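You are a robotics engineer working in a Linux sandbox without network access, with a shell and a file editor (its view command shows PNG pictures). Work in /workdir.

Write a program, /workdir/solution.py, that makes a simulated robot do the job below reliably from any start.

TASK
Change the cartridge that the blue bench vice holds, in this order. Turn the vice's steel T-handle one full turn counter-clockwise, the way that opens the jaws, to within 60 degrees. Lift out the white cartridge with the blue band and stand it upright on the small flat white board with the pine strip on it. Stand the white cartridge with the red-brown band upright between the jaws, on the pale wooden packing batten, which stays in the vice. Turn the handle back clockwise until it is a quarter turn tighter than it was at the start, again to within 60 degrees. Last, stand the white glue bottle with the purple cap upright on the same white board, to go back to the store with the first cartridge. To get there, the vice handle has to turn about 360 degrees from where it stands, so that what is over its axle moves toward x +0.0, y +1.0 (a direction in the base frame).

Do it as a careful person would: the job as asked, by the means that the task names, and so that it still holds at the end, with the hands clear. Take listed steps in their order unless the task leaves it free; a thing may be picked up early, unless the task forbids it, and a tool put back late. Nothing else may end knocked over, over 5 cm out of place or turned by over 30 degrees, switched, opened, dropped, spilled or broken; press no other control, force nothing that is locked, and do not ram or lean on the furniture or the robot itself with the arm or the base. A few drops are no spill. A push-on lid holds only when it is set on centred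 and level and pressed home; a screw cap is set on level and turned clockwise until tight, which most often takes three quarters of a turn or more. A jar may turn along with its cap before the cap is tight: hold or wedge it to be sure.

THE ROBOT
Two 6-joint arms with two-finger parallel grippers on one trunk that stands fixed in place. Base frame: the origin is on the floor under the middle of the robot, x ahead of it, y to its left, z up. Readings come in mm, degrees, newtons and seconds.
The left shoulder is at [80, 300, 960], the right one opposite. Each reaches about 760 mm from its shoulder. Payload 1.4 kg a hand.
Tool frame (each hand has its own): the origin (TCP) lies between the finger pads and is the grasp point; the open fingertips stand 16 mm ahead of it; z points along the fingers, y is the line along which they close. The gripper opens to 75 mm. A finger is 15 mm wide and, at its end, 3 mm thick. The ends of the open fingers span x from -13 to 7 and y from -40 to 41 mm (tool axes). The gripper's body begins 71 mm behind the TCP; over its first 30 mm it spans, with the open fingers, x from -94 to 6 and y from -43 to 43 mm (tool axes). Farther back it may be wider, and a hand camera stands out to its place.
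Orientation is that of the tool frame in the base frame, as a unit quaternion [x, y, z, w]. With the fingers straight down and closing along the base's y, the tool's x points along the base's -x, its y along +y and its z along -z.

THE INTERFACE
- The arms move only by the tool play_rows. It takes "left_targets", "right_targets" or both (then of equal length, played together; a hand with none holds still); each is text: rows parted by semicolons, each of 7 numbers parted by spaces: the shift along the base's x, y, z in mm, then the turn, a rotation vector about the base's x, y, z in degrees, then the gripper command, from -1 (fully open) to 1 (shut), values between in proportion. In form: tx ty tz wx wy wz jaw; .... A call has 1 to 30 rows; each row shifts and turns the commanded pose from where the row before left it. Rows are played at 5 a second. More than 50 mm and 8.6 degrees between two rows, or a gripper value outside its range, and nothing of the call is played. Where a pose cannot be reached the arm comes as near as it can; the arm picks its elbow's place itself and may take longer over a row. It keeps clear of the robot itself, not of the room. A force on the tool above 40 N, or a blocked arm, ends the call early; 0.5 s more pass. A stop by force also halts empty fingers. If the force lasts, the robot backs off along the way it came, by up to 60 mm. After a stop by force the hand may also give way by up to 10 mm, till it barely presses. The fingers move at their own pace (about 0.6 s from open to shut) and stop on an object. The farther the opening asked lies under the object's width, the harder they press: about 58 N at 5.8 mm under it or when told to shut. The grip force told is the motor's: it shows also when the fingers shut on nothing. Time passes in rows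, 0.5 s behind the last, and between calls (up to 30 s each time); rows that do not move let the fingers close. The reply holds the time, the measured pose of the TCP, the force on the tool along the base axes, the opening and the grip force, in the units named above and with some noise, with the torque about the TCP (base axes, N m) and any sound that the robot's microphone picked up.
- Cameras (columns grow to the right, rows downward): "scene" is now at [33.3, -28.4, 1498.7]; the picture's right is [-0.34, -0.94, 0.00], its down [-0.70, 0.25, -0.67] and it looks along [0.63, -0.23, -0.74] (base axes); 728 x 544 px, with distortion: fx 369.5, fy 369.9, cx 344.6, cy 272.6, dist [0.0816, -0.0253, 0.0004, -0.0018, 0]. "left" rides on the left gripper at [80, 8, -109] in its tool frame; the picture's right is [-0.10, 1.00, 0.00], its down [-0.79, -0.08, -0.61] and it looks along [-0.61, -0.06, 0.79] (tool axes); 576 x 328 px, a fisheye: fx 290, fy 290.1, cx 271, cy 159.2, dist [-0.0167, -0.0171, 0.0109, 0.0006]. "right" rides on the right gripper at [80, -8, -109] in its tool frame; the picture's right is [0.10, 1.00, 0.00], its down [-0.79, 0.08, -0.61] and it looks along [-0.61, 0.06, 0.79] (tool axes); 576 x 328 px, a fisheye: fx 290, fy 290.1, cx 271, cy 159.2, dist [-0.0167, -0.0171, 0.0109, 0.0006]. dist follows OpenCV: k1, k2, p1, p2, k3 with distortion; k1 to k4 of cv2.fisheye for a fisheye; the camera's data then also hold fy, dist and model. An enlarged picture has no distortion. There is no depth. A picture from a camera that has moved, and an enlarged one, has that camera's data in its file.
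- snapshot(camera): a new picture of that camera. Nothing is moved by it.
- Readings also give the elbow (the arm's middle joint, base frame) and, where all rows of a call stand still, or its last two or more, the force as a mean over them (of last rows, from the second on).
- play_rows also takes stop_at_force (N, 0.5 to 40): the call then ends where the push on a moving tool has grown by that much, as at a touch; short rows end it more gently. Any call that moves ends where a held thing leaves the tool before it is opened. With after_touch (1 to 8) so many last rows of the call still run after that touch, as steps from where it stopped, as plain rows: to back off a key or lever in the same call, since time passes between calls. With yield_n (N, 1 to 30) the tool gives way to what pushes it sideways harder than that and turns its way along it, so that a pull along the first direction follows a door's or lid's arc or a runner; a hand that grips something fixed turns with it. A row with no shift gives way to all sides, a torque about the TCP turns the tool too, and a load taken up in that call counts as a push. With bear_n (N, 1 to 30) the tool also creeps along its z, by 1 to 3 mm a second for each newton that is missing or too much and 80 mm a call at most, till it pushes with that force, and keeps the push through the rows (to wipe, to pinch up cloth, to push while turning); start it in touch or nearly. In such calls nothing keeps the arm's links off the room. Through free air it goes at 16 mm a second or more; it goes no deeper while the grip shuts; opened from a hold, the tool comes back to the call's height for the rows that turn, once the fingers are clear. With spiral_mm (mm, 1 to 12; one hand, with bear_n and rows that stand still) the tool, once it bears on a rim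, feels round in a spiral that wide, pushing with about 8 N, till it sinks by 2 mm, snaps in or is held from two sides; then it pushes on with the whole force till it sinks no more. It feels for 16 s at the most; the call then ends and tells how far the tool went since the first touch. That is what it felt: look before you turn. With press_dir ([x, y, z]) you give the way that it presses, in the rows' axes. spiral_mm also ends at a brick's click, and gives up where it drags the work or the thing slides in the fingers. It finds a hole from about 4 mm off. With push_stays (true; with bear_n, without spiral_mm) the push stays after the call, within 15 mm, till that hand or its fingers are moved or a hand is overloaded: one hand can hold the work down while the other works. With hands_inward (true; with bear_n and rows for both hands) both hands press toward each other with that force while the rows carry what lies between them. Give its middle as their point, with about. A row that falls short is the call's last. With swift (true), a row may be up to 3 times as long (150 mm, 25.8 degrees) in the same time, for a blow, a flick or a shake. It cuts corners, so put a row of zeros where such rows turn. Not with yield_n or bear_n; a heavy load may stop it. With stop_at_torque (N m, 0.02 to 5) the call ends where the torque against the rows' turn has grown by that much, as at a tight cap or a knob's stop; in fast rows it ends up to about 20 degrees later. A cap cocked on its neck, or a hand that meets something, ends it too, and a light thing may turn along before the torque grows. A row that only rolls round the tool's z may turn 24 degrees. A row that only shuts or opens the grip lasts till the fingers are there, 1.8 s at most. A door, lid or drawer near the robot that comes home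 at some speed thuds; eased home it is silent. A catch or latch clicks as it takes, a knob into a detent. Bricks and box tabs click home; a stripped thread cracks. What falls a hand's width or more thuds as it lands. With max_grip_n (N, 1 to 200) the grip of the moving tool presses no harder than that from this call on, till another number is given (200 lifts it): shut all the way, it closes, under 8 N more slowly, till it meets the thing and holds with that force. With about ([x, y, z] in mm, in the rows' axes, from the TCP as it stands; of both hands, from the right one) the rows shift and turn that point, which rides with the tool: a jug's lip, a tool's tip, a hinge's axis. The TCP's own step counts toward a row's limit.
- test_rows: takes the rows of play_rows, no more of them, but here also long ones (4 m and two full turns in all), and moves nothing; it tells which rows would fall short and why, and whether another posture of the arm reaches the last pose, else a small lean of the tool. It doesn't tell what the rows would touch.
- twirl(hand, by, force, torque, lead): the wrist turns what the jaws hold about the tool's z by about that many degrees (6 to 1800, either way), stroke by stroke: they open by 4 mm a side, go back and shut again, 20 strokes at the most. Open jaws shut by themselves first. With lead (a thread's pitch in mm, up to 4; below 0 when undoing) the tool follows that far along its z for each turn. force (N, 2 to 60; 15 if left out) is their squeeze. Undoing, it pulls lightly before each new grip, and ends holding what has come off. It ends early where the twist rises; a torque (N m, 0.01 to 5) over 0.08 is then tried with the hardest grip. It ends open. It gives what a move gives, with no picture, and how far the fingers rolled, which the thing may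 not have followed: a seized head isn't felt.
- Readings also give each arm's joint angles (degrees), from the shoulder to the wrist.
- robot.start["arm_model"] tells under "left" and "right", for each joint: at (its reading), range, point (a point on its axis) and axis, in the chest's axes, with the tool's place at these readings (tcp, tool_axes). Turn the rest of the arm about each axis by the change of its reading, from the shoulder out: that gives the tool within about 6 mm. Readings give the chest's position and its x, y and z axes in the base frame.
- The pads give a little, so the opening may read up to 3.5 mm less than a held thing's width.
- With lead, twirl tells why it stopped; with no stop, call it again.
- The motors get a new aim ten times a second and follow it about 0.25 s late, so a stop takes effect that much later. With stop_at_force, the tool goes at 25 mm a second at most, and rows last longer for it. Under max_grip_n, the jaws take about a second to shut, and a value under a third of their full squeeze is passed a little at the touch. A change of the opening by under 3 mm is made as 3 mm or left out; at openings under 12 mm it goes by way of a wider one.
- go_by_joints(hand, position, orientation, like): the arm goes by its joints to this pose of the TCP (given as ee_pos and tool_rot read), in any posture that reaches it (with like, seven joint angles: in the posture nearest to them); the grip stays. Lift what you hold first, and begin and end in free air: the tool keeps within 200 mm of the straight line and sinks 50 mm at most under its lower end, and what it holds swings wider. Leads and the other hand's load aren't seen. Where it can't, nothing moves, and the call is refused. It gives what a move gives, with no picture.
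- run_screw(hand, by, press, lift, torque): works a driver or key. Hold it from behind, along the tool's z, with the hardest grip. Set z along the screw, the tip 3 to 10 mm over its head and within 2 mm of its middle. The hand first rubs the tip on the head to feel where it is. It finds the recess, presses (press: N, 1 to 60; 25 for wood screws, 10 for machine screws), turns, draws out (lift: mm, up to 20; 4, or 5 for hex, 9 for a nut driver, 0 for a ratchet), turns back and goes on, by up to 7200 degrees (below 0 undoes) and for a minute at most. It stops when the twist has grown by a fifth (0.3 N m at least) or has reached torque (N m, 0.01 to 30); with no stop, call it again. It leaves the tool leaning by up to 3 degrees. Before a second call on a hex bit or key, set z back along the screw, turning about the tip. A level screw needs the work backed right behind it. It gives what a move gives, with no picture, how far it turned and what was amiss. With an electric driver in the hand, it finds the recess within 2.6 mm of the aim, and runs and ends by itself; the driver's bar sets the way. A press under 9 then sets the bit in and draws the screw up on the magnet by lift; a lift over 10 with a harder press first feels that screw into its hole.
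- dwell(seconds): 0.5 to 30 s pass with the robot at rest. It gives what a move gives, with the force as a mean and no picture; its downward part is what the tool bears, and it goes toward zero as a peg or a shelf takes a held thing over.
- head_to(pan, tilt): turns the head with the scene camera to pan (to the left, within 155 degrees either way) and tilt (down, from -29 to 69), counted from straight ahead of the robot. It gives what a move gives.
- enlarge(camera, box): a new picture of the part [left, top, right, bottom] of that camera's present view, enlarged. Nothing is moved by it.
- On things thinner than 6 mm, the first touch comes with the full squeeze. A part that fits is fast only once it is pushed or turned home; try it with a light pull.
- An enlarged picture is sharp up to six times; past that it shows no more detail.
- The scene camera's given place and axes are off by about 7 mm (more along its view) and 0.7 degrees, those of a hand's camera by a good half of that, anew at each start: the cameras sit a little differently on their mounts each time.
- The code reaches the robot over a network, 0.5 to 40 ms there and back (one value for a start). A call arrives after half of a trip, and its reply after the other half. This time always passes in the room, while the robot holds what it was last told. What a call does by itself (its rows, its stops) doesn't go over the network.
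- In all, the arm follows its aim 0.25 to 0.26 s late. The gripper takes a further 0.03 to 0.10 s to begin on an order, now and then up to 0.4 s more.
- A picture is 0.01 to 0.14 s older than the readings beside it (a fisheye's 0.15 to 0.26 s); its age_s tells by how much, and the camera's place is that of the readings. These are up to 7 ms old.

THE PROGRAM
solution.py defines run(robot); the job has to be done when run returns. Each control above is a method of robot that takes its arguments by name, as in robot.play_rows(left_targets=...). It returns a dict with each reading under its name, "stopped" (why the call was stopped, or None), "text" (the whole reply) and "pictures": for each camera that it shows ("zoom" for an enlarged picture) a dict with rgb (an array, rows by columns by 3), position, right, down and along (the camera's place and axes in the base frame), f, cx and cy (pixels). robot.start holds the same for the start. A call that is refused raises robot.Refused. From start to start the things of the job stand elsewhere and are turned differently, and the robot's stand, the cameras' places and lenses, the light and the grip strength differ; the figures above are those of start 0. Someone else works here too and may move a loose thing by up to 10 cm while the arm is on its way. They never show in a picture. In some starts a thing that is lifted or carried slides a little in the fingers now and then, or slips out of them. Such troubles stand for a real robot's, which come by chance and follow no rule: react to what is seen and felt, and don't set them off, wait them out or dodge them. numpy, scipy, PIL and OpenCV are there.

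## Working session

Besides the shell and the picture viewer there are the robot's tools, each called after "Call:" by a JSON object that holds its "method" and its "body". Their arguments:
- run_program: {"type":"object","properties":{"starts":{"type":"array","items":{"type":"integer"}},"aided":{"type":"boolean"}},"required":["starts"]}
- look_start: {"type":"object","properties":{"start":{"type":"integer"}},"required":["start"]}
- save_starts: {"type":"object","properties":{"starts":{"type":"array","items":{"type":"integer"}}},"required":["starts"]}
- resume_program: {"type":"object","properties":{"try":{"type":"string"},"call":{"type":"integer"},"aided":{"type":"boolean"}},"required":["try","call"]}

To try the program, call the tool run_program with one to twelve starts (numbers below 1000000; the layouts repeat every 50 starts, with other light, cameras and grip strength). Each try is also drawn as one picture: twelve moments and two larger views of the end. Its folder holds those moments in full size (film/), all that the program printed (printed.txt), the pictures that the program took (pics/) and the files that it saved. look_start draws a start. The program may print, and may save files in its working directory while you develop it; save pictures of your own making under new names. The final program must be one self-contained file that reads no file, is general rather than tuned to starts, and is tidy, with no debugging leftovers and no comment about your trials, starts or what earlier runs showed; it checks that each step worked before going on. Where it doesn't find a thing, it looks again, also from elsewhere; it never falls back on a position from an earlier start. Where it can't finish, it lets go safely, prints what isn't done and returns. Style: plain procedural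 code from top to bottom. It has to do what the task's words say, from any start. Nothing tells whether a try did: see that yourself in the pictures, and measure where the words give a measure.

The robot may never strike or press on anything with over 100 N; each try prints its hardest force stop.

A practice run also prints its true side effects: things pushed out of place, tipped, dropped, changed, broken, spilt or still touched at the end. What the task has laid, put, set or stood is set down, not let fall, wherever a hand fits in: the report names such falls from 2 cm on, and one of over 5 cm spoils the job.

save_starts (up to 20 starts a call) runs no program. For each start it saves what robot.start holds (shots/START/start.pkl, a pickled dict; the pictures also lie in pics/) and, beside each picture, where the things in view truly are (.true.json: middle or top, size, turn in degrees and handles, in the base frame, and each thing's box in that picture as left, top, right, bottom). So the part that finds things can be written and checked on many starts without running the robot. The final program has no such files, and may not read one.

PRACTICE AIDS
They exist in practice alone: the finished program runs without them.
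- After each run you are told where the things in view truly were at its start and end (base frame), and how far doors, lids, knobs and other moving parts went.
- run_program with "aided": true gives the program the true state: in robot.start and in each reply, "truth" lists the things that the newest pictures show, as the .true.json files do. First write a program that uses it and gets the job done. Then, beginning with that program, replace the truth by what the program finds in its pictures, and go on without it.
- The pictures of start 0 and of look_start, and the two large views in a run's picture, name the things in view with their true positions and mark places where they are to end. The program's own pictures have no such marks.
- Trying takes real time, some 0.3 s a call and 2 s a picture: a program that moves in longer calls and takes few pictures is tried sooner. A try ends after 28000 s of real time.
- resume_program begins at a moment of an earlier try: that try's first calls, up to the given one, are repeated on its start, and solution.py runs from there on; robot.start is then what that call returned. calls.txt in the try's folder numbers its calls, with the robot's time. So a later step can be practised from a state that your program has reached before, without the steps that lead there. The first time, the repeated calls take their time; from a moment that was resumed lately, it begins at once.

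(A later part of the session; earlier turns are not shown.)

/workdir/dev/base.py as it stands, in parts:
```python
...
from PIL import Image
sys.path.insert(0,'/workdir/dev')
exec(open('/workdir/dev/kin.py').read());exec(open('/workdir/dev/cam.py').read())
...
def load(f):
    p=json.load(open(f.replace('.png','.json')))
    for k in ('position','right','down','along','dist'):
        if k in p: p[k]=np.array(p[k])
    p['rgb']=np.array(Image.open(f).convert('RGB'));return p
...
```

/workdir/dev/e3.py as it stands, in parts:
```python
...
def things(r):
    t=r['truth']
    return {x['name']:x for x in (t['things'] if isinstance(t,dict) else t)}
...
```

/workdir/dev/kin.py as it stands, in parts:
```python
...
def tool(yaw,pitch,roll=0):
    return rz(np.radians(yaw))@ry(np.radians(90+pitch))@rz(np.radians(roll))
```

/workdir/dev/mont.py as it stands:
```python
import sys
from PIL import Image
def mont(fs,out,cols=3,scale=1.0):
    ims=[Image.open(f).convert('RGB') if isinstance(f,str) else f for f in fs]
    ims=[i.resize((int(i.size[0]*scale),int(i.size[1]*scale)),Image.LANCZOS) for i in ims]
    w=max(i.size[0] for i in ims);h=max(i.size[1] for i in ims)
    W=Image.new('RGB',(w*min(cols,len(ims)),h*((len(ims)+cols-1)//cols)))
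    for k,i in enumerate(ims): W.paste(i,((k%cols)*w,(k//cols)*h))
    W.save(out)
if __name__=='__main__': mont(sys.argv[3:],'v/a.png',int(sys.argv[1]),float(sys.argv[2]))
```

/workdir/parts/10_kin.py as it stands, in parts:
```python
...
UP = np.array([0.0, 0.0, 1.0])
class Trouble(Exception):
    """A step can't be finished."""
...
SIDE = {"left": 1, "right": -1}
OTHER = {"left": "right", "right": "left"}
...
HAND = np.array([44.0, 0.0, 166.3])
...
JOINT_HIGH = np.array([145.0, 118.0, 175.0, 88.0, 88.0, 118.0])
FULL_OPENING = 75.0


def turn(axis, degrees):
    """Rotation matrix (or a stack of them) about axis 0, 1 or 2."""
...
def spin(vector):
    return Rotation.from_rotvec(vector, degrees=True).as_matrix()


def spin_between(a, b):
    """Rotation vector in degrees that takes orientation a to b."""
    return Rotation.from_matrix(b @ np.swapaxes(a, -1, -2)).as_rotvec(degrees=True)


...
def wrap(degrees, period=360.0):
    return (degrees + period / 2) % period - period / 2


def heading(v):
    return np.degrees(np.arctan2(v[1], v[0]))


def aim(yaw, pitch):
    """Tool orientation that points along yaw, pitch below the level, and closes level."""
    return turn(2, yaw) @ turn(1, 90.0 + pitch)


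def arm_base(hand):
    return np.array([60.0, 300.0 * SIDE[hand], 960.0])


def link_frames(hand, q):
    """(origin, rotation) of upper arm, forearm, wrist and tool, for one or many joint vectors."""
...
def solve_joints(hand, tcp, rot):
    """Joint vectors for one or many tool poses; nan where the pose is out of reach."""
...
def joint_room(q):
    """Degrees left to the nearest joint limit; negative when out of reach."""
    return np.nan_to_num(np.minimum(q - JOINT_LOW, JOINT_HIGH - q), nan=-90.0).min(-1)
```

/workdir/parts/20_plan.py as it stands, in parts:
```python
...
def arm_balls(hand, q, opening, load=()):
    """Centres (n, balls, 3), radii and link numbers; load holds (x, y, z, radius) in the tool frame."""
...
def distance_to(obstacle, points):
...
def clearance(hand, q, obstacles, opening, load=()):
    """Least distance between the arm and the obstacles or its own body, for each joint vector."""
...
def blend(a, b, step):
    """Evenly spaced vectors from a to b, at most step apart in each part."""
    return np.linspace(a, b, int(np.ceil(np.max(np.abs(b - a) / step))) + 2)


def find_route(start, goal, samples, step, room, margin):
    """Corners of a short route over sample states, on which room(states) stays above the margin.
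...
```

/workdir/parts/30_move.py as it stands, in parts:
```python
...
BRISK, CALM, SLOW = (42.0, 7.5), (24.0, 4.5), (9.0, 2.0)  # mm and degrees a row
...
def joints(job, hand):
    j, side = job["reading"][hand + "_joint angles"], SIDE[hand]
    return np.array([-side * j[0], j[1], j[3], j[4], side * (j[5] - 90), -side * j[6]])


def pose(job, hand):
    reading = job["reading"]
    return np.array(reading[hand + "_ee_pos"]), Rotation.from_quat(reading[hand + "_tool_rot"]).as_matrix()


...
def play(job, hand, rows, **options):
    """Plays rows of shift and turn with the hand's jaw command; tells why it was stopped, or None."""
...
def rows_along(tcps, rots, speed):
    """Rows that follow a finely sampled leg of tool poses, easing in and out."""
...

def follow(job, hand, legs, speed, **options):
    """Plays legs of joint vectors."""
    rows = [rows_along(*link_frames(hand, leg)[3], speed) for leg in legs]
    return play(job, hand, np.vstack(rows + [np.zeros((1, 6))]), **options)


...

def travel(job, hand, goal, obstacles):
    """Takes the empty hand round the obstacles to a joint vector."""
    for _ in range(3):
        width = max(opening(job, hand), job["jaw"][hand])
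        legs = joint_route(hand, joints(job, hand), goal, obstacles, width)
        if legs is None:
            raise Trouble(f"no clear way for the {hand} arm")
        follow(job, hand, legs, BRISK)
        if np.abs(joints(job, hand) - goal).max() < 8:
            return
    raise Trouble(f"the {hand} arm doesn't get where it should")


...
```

View /workdir/v/a.png

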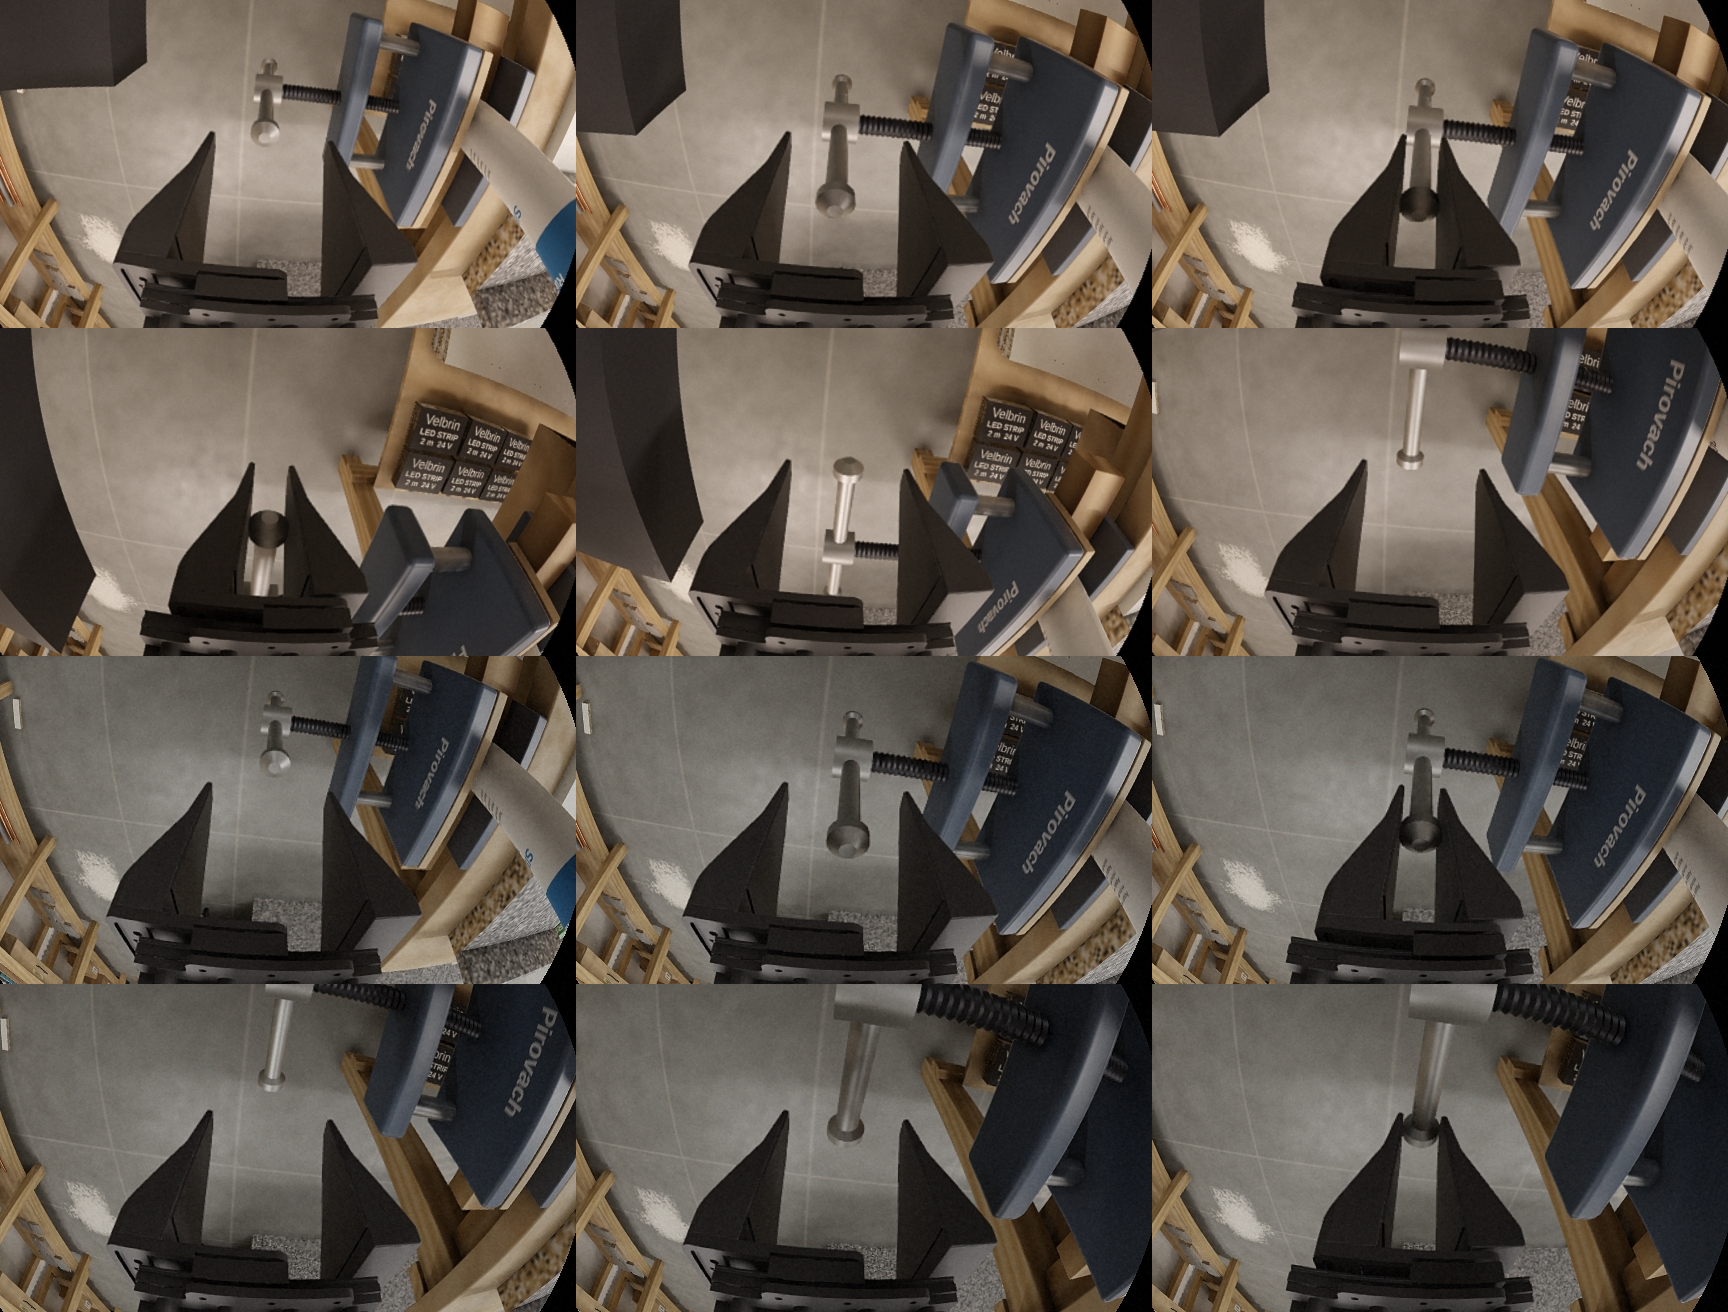

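View /workdir/v/b.png

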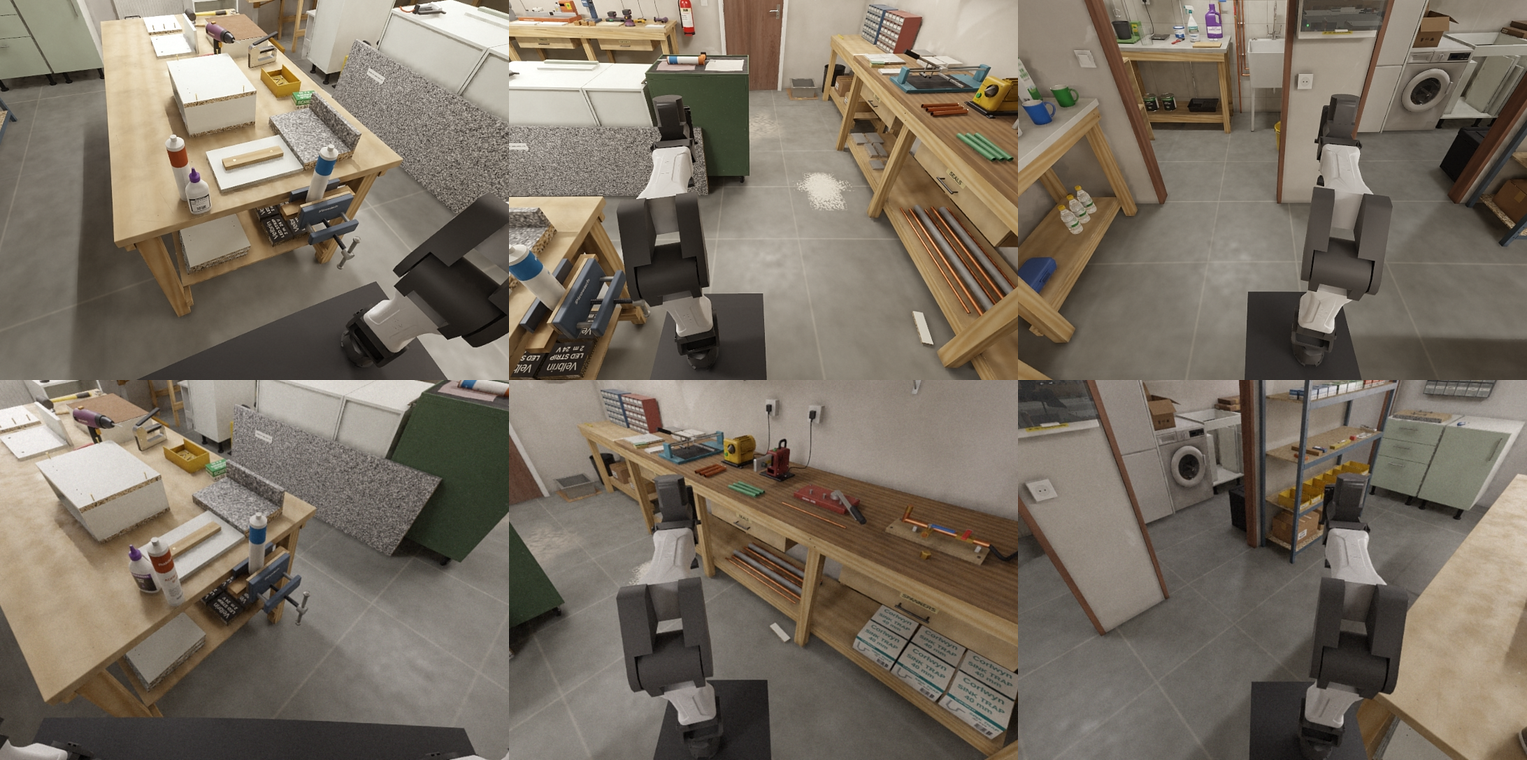

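```bash
cd /workdir; cat > dev/lib.py <<'E'
import sys,json,pickle,glob,os
from PIL import Image
sys.path.insert(0,'/workdir/dev')
from mont import mont
for f in sorted(glob.glob('/workdir/parts/[1-8]*.py')): exec(compile(open(f).read(),f,'exec'))
np.set_printoptions(precision=1,suppress=True,linewidth=180)
def load(f):
    p=json.load(open(f.replace('.png','.json')))
    for k in ('position','right','down','along','dist'):
        if k in p: p[k]=np.array(p[k])
    p['rgb']=np.array(Image.open(f).convert('RGB'));return p
def up(rgb,s): return cv2.resize(rgb,None,fx=s,fy=s,interpolation=cv2.INTER_CUBIC)
def jac(hand,q):
    T,R=link_frames(hand,q)[3];J=np.zeros((6,6))
    for i in range(6):
        d=np.zeros(6);d[i]=0.01;T2,R2=link_frames(hand,q+d)[3]
        J[:3,i]=(T2-T)/np.radians(.01)/1000;J[3:,i]=spin_between(R,R2)/.01
    return J
E
cat > dev/t5.py <<'E'
from lib import *
for run,s in (('007_start0',0),('007_start4',4)):
    L=pickle.load(open(f'runs/{run}/log.pkl','rb'));h='right'
    job={'reading':pickle.load(open(f'shots/{s}/start.pkl','rb'))}
    T,R=pose(job,h)
    for i,(c,k,r) in enumerate(L):
        if h+'_targets' not in k: continue
        rows=np.array([[float(x) for x in w.split()] for w in k[h+'_targets'].split(';')])
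        for w in rows: T=T+w[:3];R=spin(w[3:6])@R
        job['reading']=r
        if r['stopped']: break
        q=joints(job,h);e=solve_joints(h,T,R)-q
        tau=jac(h,q).T@np.r_[r[h+'_ft_force'],r[h+'_ft_torque']]
        if i>10 and (s==4 or i>28): print(i+1,'e',e,'tau',np.array2string(tau,precision=2),'dT',T-pose(job,h)[0])
E
python3 dev/t5.py
```

```text
30 e [-0.   0.9 -0.1 -0.1  0.3 -0.1] tau [ 0.1  -0.74 -0.72 -0.17  0.03  0.03] dT [-0.4  1.9 -4.4]
31 e [ 0.   0.6 -0.3 -0.1  0.1  0.1] tau [-0.06 -0.    0.88  0.73 -0.09 -0.15] dT [ 0.5  0.4 -2.4]
32 e [ 0.   0.3 -0.3  0.1  0.   0.2] tau [ 0.04  0.3   1.21  0.86 -0.02 -0.14] dT [ 0.9 -0.6 -0.8]
33 e [ 0.   0.1  0.  -0.2 -0.1  0.3] tau [ 0.05  0.03  0.38  0.32  0.02 -0.05] dT [ 0.  -0.  -0.9]
35 e [ 0.1  0.2 -0.2 -1.2  1.4  0.1] tau [-0.62 -0.6  -0.65 -0.13 -0.36 -0.03] dT [ 7.3 -1.1 -0.3]
37 e [ 1.  -1.5  0.   2.   2.7  0.5] tau [-1.23  0.53 -1.11 -1.32 -0.66  0.02] dT [ 7.2 12.3 10. ]
38 e [ 2.1 -0.1  1.1  2.4  5.9  1.2] tau [-2.2  -1.1  -2.12 -1.14 -1.14 -0.07] dT [ 6.2 31.9  0.1]
39 e [ 0.3  1.3  1.  -2.8  1.6  0.4] tau [-0.29 -1.58 -0.95  0.6  -0.12 -0.04] dT [ 5.2  3.7 -7.9]
40 e [ 0.2  0.9  0.6 -3.2 -0.3  0.4] tau [ 0.02 -0.97 -0.33  0.44  0.12  0.01] dT [ 5.4 -2.9 -6.1]
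42 e [ 0.1  0.1  0.5 -0.5 -0.3  0. ] tau [-0.08 -0.12 -0.29 -0.13  0.    0.03] dT [-1.8  0.5 -1.7]
43 e [ 0.1 -0.7 -0.3  0.1 -0.7  0.1] tau [ 0.18  0.46  0.07 -0.41  0.08  0.09] dT [ 1.9 -3.   2.8]
45 e [-0.1  0.3 -0.2  0.2  0.1 -0.2] tau [-0.1   0.05 -0.05 -0.03  0.03  0.09] dT [-0.5 -0.1 -0.5]
46 e [-0.2  0.5 -0.   0.2  0.3 -0.3] tau [ 0.01 -0.45 -0.2   0.15  0.02 -0.02] dT [-1.8  1.  -2. ]
47 e [-0.2  0.3  0.  -0.1  0.2 -0.5] tau [ 0.19  0.33  1.08  0.76  0.06 -0.03] dT [-1.   0.3 -1.7]
49 e [-0.   0.5  0.6 -0.7  0.2 -0.4] tau [ 0.   -0.39 -0.7  -0.34 -0.01  0.03] dT [-1.8  2.1 -4.5]
50 e [ 0.1  0.5  0.1 -0.2  0.1  0.1] tau [ 0.02 -0.65 -0.75 -0.25  0.05  0.1 ] dT [-0.2  1.3 -3.2]
52 e [ 0.2  0.3 -0.1 -1.2  1.5  0.2] tau [ 0.05  0.24  0.86  0.67 -0.2  -0.06] dT [ 7.8 -0.5 -1.1]
54 e [ 0.9 -1.2  0.   1.9  2.8  0.6] tau [-1.2   0.44 -1.72 -1.79 -0.66  0.03] dT [ 7.2 12.3  8.6]
55 e [ 2.  -0.1  1.2  2.4  6.2  0.9] tau [-2.38 -0.71 -2.1  -1.35 -1.22 -0.05] dT [ 6.  32.6 -0.5]
57 e [-0.   0.1  0.6 -0.   0.4  0.1] tau [ 0.   -0.17 -0.45 -0.29 -0.05  0.05] dT [-2.2  3.6 -2. ]
58 e [-0.1 -0.6 -0.  -0.2  0.4  0.1] tau [ 0.13  0.45  0.67  0.18 -0.05 -0.01] dT [ 1.6 -0.6  3.2]
12 e [ 0.3  1.3 -1.5  1.  -0.1  0.3] tau [-0.22  0.96  1.81  1.51 -0.24 -0.29] dT [ 0.7  2.1 -2.9]
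14 e [ 0.2  0.4  1.  -0.6 -0.1 -0. ] tau [-0.24 -0.87 -0.53 -0.02 -0.07 -0.04] dT [-3.3  0.7 -6.9]
15 e [ 0.1 -0.2  0.7 -0.6 -0.  -0.1] tau [-0.3  -1.07 -1.88 -1.36 -0.    0.22] dT [-1.2  0.9 -1.1]
16 e [ 0.1 -0.9  0.7 -0.5  0.1 -0.2] tau [-0.41 -0.28 -0.71 -0.59 -0.11  0.09] dT [0.1 0.7 3.5]
17 e [ 0.1 -1.5  0.7 -0.4  0.1  0.1] tau [ 0.    0.03 -0.74 -0.83  0.    0.16] dT [1.  0.9 7.6]
18 e [ 0.1 -1.4  0.6 -0.5  0.1  0.1] tau [ 0.09 -0.05 -1.03 -1.07  0.02  0.14] dT [1.2 0.8 7.6]
20 e [-0.  -0.6 -0.1  0.2 -0.  -0.1] tau [-0.09  0.3   1.09  0.89  0.06 -0.14] dT [ 0.1 -0.   5. ]
22 e [ 1.4  0.8  2.  -0.1  3.6  0.5] tau [-1.5  -2.54 -2.49 -0.93 -0.56  0.14] dT [-18.7  15.9 -11.3]
23 e [ 0.3  1.9  1.  -2.4  0.3  0.3] tau [-0.14 -2.12 -0.68  0.6  -0.04 -0.14] dT [ -3.5   1.9 -17. ]
25 e [ 0.3  2.   1.1 -2.6  0.4  0.3] tau [-0.08  0.08  0.1   0.05 -0.03 -0.02] dT [ -3.6   2.4 -18.2]
26 e [ 0.2 -0.7 -1.   0.6  0.2  0.3] tau [-0.02  0.92  0.63  0.04 -0.13 -0.07] dT [3.5 3.7 8.9]
28 e [-0.2 -0.1  0.6 -0.6  0.4 -0.2] tau [ 0.75  1.67  2.48  2.36  0.07 -0.3 ] dT [ 0.2 -0.6 -1.5]
29 e [-0.3 -1.   0.8 -0.5  0.2 -0.3] tau [-0.38 -0.93 -1.4  -1.31 -0.04  0.2 ] dT [ 1.2 -2.1  4.8]
30 e [-0.2 -1.2  1.5 -1.   0.1 -0.4] tau [ 0.37  1.07  1.35  1.13  0.03 -0.13] dT [ 0.8 -1.8  3.7]
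32 e [-0.3 -0.3  0.3 -0.3  0.  -0.5] tau [-0.2  -0.12 -0.02  0.04 -0.    0.  ] dT [ 0.7 -2.1  1. ]
33 e [-0.2  0.3 -0.3  0.1 -0.1 -0.1] tau [ 0.54  0.35  0.87  0.87  0.16 -0.06] dT [ 0.3 -2.  -1.5]
34 e [-0.2  0.6 -0.1 -0.1  0.  -0.1] tau [ 0.79  1.29  2.1   1.78  0.21 -0.22] dT [-0.4 -1.8 -4.1]
35 e [-0.2  0.4 -0.1 -0.1  0.1 -0. ] tau [ 0.25  1.1   1.98  1.76  0.04 -0.25] dT [ 0.1 -1.3 -3.1]
37 e [-0.1  0.4 -0.1  0.2  0.1 -0. ] tau [ 0.34 -0.46 -0.44 -0.23  0.06  0.01] dT [-1.1 -1.3 -2.6]
39 e [ 1.1 -2.1  0.2  4.6  2.3 -0.5] tau [-1.66  0.15 -2.46 -3.12 -0.52  0.39] dT [-17.5  13.6  19.6]
40 e [ 3.1 -0.4  1.3  6.5  7.1  1.4] tau [-4.41 -0.45 -0.93 -0.87 -1.57 -0.25] dT [-42.2  38.    2.1]
41 e [ 5.1  3.2  3.4  5.1 13.5  2.5] tau [-7.16 -6.15 -4.71 -1.3  -2.82 -0.35] dT [-68.8  62.2 -33.8]
```

```bash
cd /workdir; python3 - <<'E'
s=open('parts/10_kin.py').read()
s=s.replace('FULL_OPENING = 75.0\n','JOINT_SPRING = np.radians([80.0, 80.0, 80.0, 10.0, 10.0, 10.0])  # N m a degree\nFULL_OPENING = 75.0\n')
s+='''
def joint_lead(hand, q, point, force):
    """Degrees by which the soft joints must be sent ahead to exert a force (N) at a point of the tool."""
    (shoulder, upper), (elbow, _), (wrist, link), (tcp, tool) = link_frames(hand, q)
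    centre, across = tcp - tool @ HAND, upper[..., 1]
    axles = [(arm_base(hand), UP), (shoulder, across), (elbow, across), (wrist, across),
             (centre, -link[..., 0]), (centre, tool[..., 2])]
    torques = [np.sum(axis * np.cross(tcp + tool @ point - on_axle, force), -1) for on_axle, axis in axles]
    return np.stack(torques, -1) / 1000 / JOINT_SPRING

'''
open('parts/10_kin.py','w').write(s)
s=open('parts/30_move.py').read()
a=s.index('def follow(');b=s.index('def travel(')
s=s[:a]+'''def follow(job, hand, legs, speed, force=None, **options):
    """Plays legs of joint vectors, leading the joints by what the hand's force bends them.

    A new force takes over from the old one along the first leg."""
    point, old = job["push"][hand]
    new = old if force is None else force
    job["push"][hand] = (point, new)
    rows = []
    for leg in legs:
        led = leg + joint_lead(hand, leg, point, np.linspace(old, new, len(leg)))
        rows.append(rows_along(*link_frames(hand, led)[3], speed))
        old = new
    return play(job, hand, np.vstack(rows + [np.zeros((1, 6))]), **options)


def straight(hand, start, goal):
    """Joint vectors on the straight way between two tool poses."""
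    swing = spin_between(start[1], goal[1])
    count = int(max(np.linalg.norm(goal[0] - start[0]) / 8, np.linalg.norm(swing) / 2)) + 3
    share = np.linspace(0, 1, count)[:, None]
    return solve_joints(hand, start[0] + share * (goal[0] - start[0]), spin(share * swing) @ start[1])


def move_to(job, hand, tcp, rot, speed=CALM, force=None):
    leg = straight(hand, pose(job, hand), (tcp, rot))
    if np.isnan(leg).any():
        raise Trouble(f"the {hand} arm can't reach far enough")
    return follow(job, hand, [leg], speed, force)


def settle_at(job, hand, tcp, rot, within=2.0):
    """Takes out what the soft joints fall short by."""
    for _ in range(4):
        now, now_rot = pose(job, hand)
        if np.linalg.norm(tcp - now) < within and np.linalg.norm(spin_between(now_rot, rot)) < 1.2:
            break
        move_to(job, hand, now + 0.8 * (tcp - now), spin(0.7 * spin_between(now_rot, rot)) @ now_rot)


'''+s[b:]
open('parts/30_move.py','w').write(s)
E
cat > parts/40_world.py <<'E'

# ---------------------------------------------------------------- the things of the job
# The vice's frame lies on the floor under the middle of the slot: x along the screw toward the bench, y along the jaws.
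# The board's frame lies on the floor under its middle: x across the strip, away from the vice, y along the strip.

BENCH_TOP, BOARD_TOP, BATTEN_TOP = 860.0, 877.0, 823.0
HUB = np.array([-186.0, 0.0, 777.0])
KNOB_RADIUS = 82.0
# For each loose thing: its height, its radius, how high the fingers take it, its weight (N) and how high that acts.
LOOSE = {"blue": dict(height=235.0, radius=23.0, grip=172.0, weight=3.5, middle=110.0),
         "red": dict(height=235.0, radius=23.0, grip=172.0, weight=3.5, middle=110.0),
         "bottle": dict(height=175.0, radius=33.0, grip=140.0, weight=2.5, middle=60.0)}
PINCH = np.array([-6.0, 0.0, -12.0])  # where the pads hold things, in the tool frame


def block(frame, low, high):
    low, high = np.array(low, float), np.array(high, float)
    return ("box", frame[0] + frame[1] @ ((low + high) / 2), frame[1], (high - low) / 2)


def knob_at(frame, angle):
    """A knob of the T-handle; the angle counts from the top, the way that opens the jaws."""
    return frame[0] + (HUB + turn(0, -np.asarray(angle, float)) @ (KNOB_RADIUS * UP)) @ frame[1].T


def thing_rods(name, foot, axis=UP):
    size = LOOSE[name]
    radius, height = size["radius"], size["height"]
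    if name == "bottle":
        return [("rod", foot + 15 * axis, foot + 95 * axis, radius), ("rod", foot, foot + (height - 8) * axis, 13.0)]
    return [("rod", foot + 12 * axis, foot + (height - 26) * axis, radius + 1)]


def obstacles(job, hand, without=(), standing=None):
    """All that a hand has to keep off; standing gives other places for loose things."""
    vice, board = job["vice"], job["board"]
    found = [block(vice, (38, -380, 0), (2000, 700, BENCH_TOP)),
             block(vice, (-118, -90, 750), (-54, 90, 806)),
             block(vice, (-58, -90, 760), (-27, 90, BENCH_TOP)),
             block(board, (-22, -110, 0), (22, 110, BOARD_TOP + 18)),
             block(board, (-100, -360, 0), (300, -150, 970)),
             block(board, (120, -500, 0), (1500, 500, 1060))]
    if "slot" not in without:
        found.append(block(vice, (-27, -130, 760), (38, 130, BENCH_TOP)))
    if "board" not in without:
        found.append(block(board, (-100, -150, 0), (100, 150, BOARD_TOP)))
    if "handle" not in without:
        found.append(("rod", knob_at(vice, job["handle"]), knob_at(vice, job["handle"] + 180), 14.0))
        found.append(("rod", vice[0] + vice[1] @ HUB, vice[0] + HUB[2] * UP, 14.0))
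    for name, foot in {**job["foot"], **(standing or {})}.items():
        if name not in without and foot is not None:
            found += thing_rods(name, foot)
    centres, radii, _ = arm_balls(OTHER[hand], PARKED[OTHER[hand]], FULL_OPENING)
    return found + [("rod", centres[0, a], centres[0, b], 55.0) for a, b in ((0, 2), (3, 7), (7, 12))]


PARKED = {hand: np.array([80.0 * SIDE[hand], -10.0, 110.0, -5.0, 0.0, 0.0]) for hand in SIDE}

E
cat > parts/50_grip.py <<'E'

# ---------------------------------------------------------------- choosing grips

PITCHES = (0.0, 8.0, 16.0, 24.0, 32.0, 40.0)
BACK_OFF = 85.0
SLOT_ENTRY, SLOT_PLACE, SLOT_SLIDE_HEIGHT = 122.0, 25.0, 839.0


def side_grip(name, foot, yaw, pitch):
    """Tool pose that holds an upright thing; foot and yaw may be stacks."""
    rot = aim(yaw, pitch)
    return foot + LOOSE[name]["grip"] * UP - rot @ PINCH, rot


def way_out(yaw, slope):
    """The step by which the open fingers leave a thing."""
    return -BACK_OFF * aim(yaw, slope)[..., 2]


def best_stance(hand, name, feet, pitch, blockers):
    """(merit, yaw, slope of the way out) for a hand that comes to a thing at feet[0] and moves it through the other feet."""
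    direct = heading(feet[0] - arm_base(hand))
    yaws = direct + np.arange(-75.0, 76.0, 7.5)
    held = np.array([solve_joints(hand, *side_grip(name, foot, yaws, pitch)) for foot in feet])
    room = clearance(hand, held.reshape(-1, 6), blockers, 60.0).reshape(len(feet), -1).min(0)
    merit = np.minimum(room, 4 * joint_room(held).min(0))
    best = (-np.inf, direct, pitch)
    tcp, rot = side_grip(name, feet[0], yaws, pitch)
    for slope in {0.0, pitch, pitch + 25}:
        out = np.array([solve_joints(hand, tcp + share * way_out(yaws, slope), rot) for share in (0, 0.33, 0.67, 1)])
        room = clearance(hand, out.reshape(-1, 6), blockers, FULL_OPENING).reshape(4, -1).min(0)
        total = np.minimum(np.minimum(merit, room), 4 * joint_room(out).min(0))
        total = np.minimum(total, 35 + 0.1 * total) - 0.06 * np.abs(yaws - direct) - 0.08 * abs(slope - pitch)
        best = max(best, (total.max(), yaws[total.argmax()], slope))
    return best


def slot_feet(vice, side):
    """The way of a cartridge's foot from its place between the jaws out through one end of the slot."""
    way = [(0, SLOT_PLACE * side, BATTEN_TOP), (0, SLOT_PLACE * side, SLOT_SLIDE_HEIGHT), (0, 75 * side, SLOT_SLIDE_HEIGHT),
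           (-3, SLOT_ENTRY * side, SLOT_SLIDE_HEIGHT), (-3, SLOT_ENTRY * side, BENCH_TOP + 45)]
    return vice[0] + np.array(way) @ vice[1].T


def board_feet(board, along):
    return board[0] + np.array([(-63, along, BOARD_TOP), (-63, along, BOARD_TOP + 45)]) @ board[1].T


def lift_feet(foot):
    return np.array([foot, [*foot[:2], max(foot[2] + 30, BENCH_TOP + 35)]])


def grip_options(job, name, goals, hands=SIDE, pitches=PITCHES, standing=None):
    """Ways to move a thing from where it stands to one of the goals (lists of feet), the best first."""
    options = []
    for hand in hands:
        blockers = obstacles(job, hand, (name,), standing)
        others = [rod for other, foot in {**job["foot"], **(standing or {})}.items()
                  if other != name and foot is not None for rod in thing_rods(other, foot)]
        for pitch in pitches:
            take = best_stance(hand, name, lift_feet(job["foot"][name]), pitch, blockers)
            for feet in goals if take[0] > -20 else ():
                put = best_stance(hand, name, feet, pitch, blockers)
                free = min([distance_to(rod, feet + 50 * UP).min() - LOOSE[name]["radius"] for rod in others] + [99])
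                merit = min(take[0], put[0], free) + 0.1 * (take[0] + put[0]) - 0.1 * abs(pitch - 20)
                options.append(dict(merit=merit, hand=hand, pitch=pitch, take=take[1:], put=put[1:], feet=feet))
    return sorted(options, key=lambda option: -option["merit"])


def carry_route(job, hand, name, pitch, start, goal, blockers):
    """Legs of joint vectors that carry an upright thing; start and goal are (x, y, z of its foot, yaw)."""
    size = LOOSE[name]
    level = aim(0.0, pitch).T @ UP
    load = [(*(PINCH + (z - size["grip"]) * level), size["radius"] + 2)
            for z in np.arange(size["radius"] - 3, size["height"] - 15, 30.0)]

    def to_joints(states):
        return solve_joints(hand, *side_grip(name, states[:, :3], states[:, 3], pitch))

    def room(states):
        q = to_joints(states)
        return np.minimum(clearance(hand, q, blockers, 46.0, load), 8 * joint_room(q))

    step = np.array([10.0, 10.0, 7.0, 3.0])
    rng = np.random.default_rng(2)
    goal = np.append(goal[:3], start[3] + wrap(goal[3] - start[3]))
    for margin, spread in ((28.0, 1.0), (18.0, 1.6), (10.0, 2.4)):
        samples = start + rng.uniform(-0.1, 1.1, (400, 1)) * (goal - start)
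        samples += rng.normal(size=(400, 4)) * rng.uniform(0.2, spread, (400, 1)) * [90, 90, 0, 20]
        samples[:, 2] = BENCH_TOP + 45 + rng.exponential(30 * spread ** 2, 400)
        corners = find_route(start, goal, samples, step, room, margin)
        if corners is not None:
            return [to_joints(blend(a, b, step)) for a, b in zip(corners, corners[1:])]
    return None

E
cat > dev/truthjob.py <<'E'
NAMES={'blue':'silicone cartridge','red':'adhesive cartridge','bottle':'glue bottle'}
def fill_from_truth(job,T):
    u=np.array(T['vice handle']['axis']);B=turn(2,heading(u));O=np.array(T['vice handle']['pivot'])+153*B[:,0];O[2]=0
    job['vice']=(O,B);job['board']=(np.array([*T['cleated board']['centre'][:2],0.]),B);job['handle']=0.
    job['foot']={n:np.array([*T[m]['centre'][:2],T[m]['foot_top_z'][0]]) for n,m in NAMES.items()}
E
cat > dev/t6.py <<'E'
from lib import *
import time
exec(open('dev/truthjob.py').read())
for s in range(30):
    T={}
    for c in ['scene','right','left']:
        for t in json.load(open(f'shots/{s}/pics/000_{c}.true.json'))['things']: T[t['name']]=t
    job={};fill_from_truth(job,T);t0=time.time();out=f'{s:2d}'
    for name,goals in (('blue',[board_feet(job['board'],v) for v in (-105,-50,50,105)]),('red',[slot_feet(job['vice'],sd) for sd in (1,-1)]),('bottle',[board_feet(job['board'],v) for v in (-100,-50,0,50,100)])):
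        o=grip_options(job,name,goals)[0];h=o['hand']
        legs=carry_route(job,h,name,o['pitch'],np.r_[lift_feet(job['foot'][name])[-1],o['take'][0]],np.r_[o['feet'][-1],o['put'][0]],obstacles(job,h,(name,)))
        v=(o['feet'][-1]-job['board' if name!='red' else 'vice'][0])@job['vice'][1][:,1]
        out+=f" | {name} {o['merit']:3.0f} {h[0]} p{o['pitch']:2.0f} y{o['take'][0]:4.0f},{o['put'][0]:4.0f} v{v:4.0f} n{len(legs) if legs else None}"
        job['foot'][name]=o['feet'][0]
    print(out,'%.1f'%(time.time()-t0))
E
python3 dev/t6.py
```

```text
 0 | blue  52 r p24 y -19,  20 v  50 n1 | red  35 r p40 y  25, -19 v 122 n3 | bottle  32 r p24 y  26, -18 v-100 n2 7.4
 1 | blue  52 r p24 y -22,  25 v  50 n1 | red  45 r p24 y -12, -21 v 122 n2 | bottle  37 r p32 y  23,  38 v-100 n3 12.7
 2 | blue  41 r p 0 y  41,  42 v 105 n1 | red  50 r p16 y  61,  19 v 122 n1 | bottle  44 l p 8 y  -2,  11 v -50 n2 4.6
 3 | blue  48 l p16 y -32,  31 v  50 n1 | red  50 l p24 y  15, -32 v 122 n1 | bottle   8 l p 0 y  -1,  -5 v-100 n2 5.4
 4 | blue  48 l p16 y -31,  13 v -50 n1 | red  48 r p24 y  60,  28 v 122 n1 | bottle  51 l p32 y  -0, -31 v 100 n2 4.3
 5 | blue  53 r p24 y -19,   3 v  50 n1 | red  51 r p24 y  32, -19 v 122 n1 | bottle  32 r p24 y  12, -28 v-100 n2 4.7
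 6 | blue  51 r p24 y  14,  20 v -50 n1 | red  48 l p24 y  -5, -47 v 122 n2 | bottle  51 l p24 y -19, -21 v 100 n2 7.3
 7 | blue  53 r p32 y -38, -20 v  50 n1 | red  48 r p24 y  11, -38 v 122 n1 | bottle  31 r p24 y   2,  25 v-100 n2 15.1
 8 | blue  52 r p24 y -28, -13 v  50 n1 | red  39 r p24 y -35, -28 v 122 n2 | bottle  26 r p40 y   8,   1 v-100 n4 16.0
 9 | blue  50 r p24 y -13,  25 v  50 n1 | red  30 r p40 y  74, -13 v 122 n2 | bottle  37 r p16 y  14, -30 v-100 n2 6.0
10 | blue  51 r p24 y -10,   2 v  50 n1 | red  48 r p24 y  28, -17 v 122 n1 | bottle  38 r p 8 y  25, -36 v-100 n2 4.8
11 | blue  49 l p24 y -31,  19 v  50 n1 | red  47 r p16 y  62,  28 v 122 n2 | bottle  -2 l p24 y  12, -46 v 100 n1 4.3
12 | blue  51 r p24 y -18,   1 v  50 n1 | red  51 r p24 y  28, -25 v 122 n1 | bottle  36 r p16 y  16, -37 v-100 n2 4.2
13 | blue  48 l p16 y -28,  28 v  50 n1 | red  48 l p24 y  26, -28 v 122 n1 | bottle  18 l p 0 y  12,   7 v-100 n2 4.7
14 | blue  51 r p32 y -47,   8 v  50 n1 | red  30 r p40 y  68,  -9 v 122 n2 | bottle  34 r p24 y  14,  35 v-100 n3 11.2
15 | blue  47 r p 8 y  19,  33 v 105 n1 | red  48 r p16 y  54,  19 v 122 n1 | bottle -18 l p 0 y  -6,  -1 v   0 n2 4.8
16 | blue  48 l p16 y -28, -13 v -50 n1 | red  46 l p24 y  13, -28 v 122 n2 | bottle  50 l p24 y  15,  -5 v 100 n1 2.9
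17 | blue  51 r p24 y  29,  20 v  50 n1 | red  51 l p24 y -10, -47 v 122 n1 | bottle  -5 l p 8 y -15, -67 v 100 n1 3.0
18 | blue  53 r p24 y -19,   3 v  50 n1 | red  52 r p24 y  28, -19 v 122 n1 | bottle  32 r p24 y   9, -28 v-100 n3 4.5
19 | blue  46 l p16 y -28,  14 v  50 n1 | red  47 l p16 y   5, -20 v 122 n2 | bottle  -2 l p24 y   3, -44 v 100 n1 3.9
20 | blue  52 r p40 y -32,  -7 v  50 n1 | red  50 r p24 y  30, -38 v-122 n2 | bottle  34 r p24 y   1, -39 v-100 n2 4.5
21 | blue  27 l p 0 y -18,  27 v  50 n1 | red  47 r p 8 y  60,  19 v 122 n2 | bottle  -2 l p24 y  22, -46 v 100 n1 3.7
22 | blue  50 r p32 y -47, -20 v -50 n1 | red  46 r p24 y -19, -38 v-122 n2 | bottle  50 r p16 y -18,  -9 v 100 n2 14.0
23 | blue  47 r p 8 y  19,  33 v 105 n1 | red  45 l p 8 y -38, -18 v 122 n2 | bottle   0 r p 0 y  47,  10 v   0 n2 4.5
24 | blue  52 r p40 y -32,  -5 v  50 n1 | red  32 r p24 y -22, -47 v 122 n2 | bottle  32 r p24 y  20, -38 v-100 n2 5.3
25 | blue  44 l p 8 y -17,  20 v -50 n1 | red  50 r p16 y  59,  23 v 122 n2 | bottle  52 l p24 y   5, -10 v 100 n2 4.2
26 | blue  52 r p24 y -25,  21 v  50 n1 | red  22 r p32 y  79, -17 v 122 n2 | bottle  33 r p24 y  19, -24 v-100 n2 5.2
27 | blue  51 r p24 y  14,  20 v -50 n1 | red  47 l p24 y -11, -47 v 122 n1 | bottle  51 l p24 y  -5, -21 v 100 n1 3.8
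28 | blue  50 r p24 y -13,   3 v  50 n1 | red  26 r p16 y -33, -28 v 122 n2 | bottle  39 r p 8 y  19, -29 v-100 n2 5.4
29 | blue  52 r p24 y -28,  10 v  50 n1 | red  47 r p24 y  -6, -28 v 122 n2 | bottle  26 r p40 y  10,   9 v-100 n3 17.1
```

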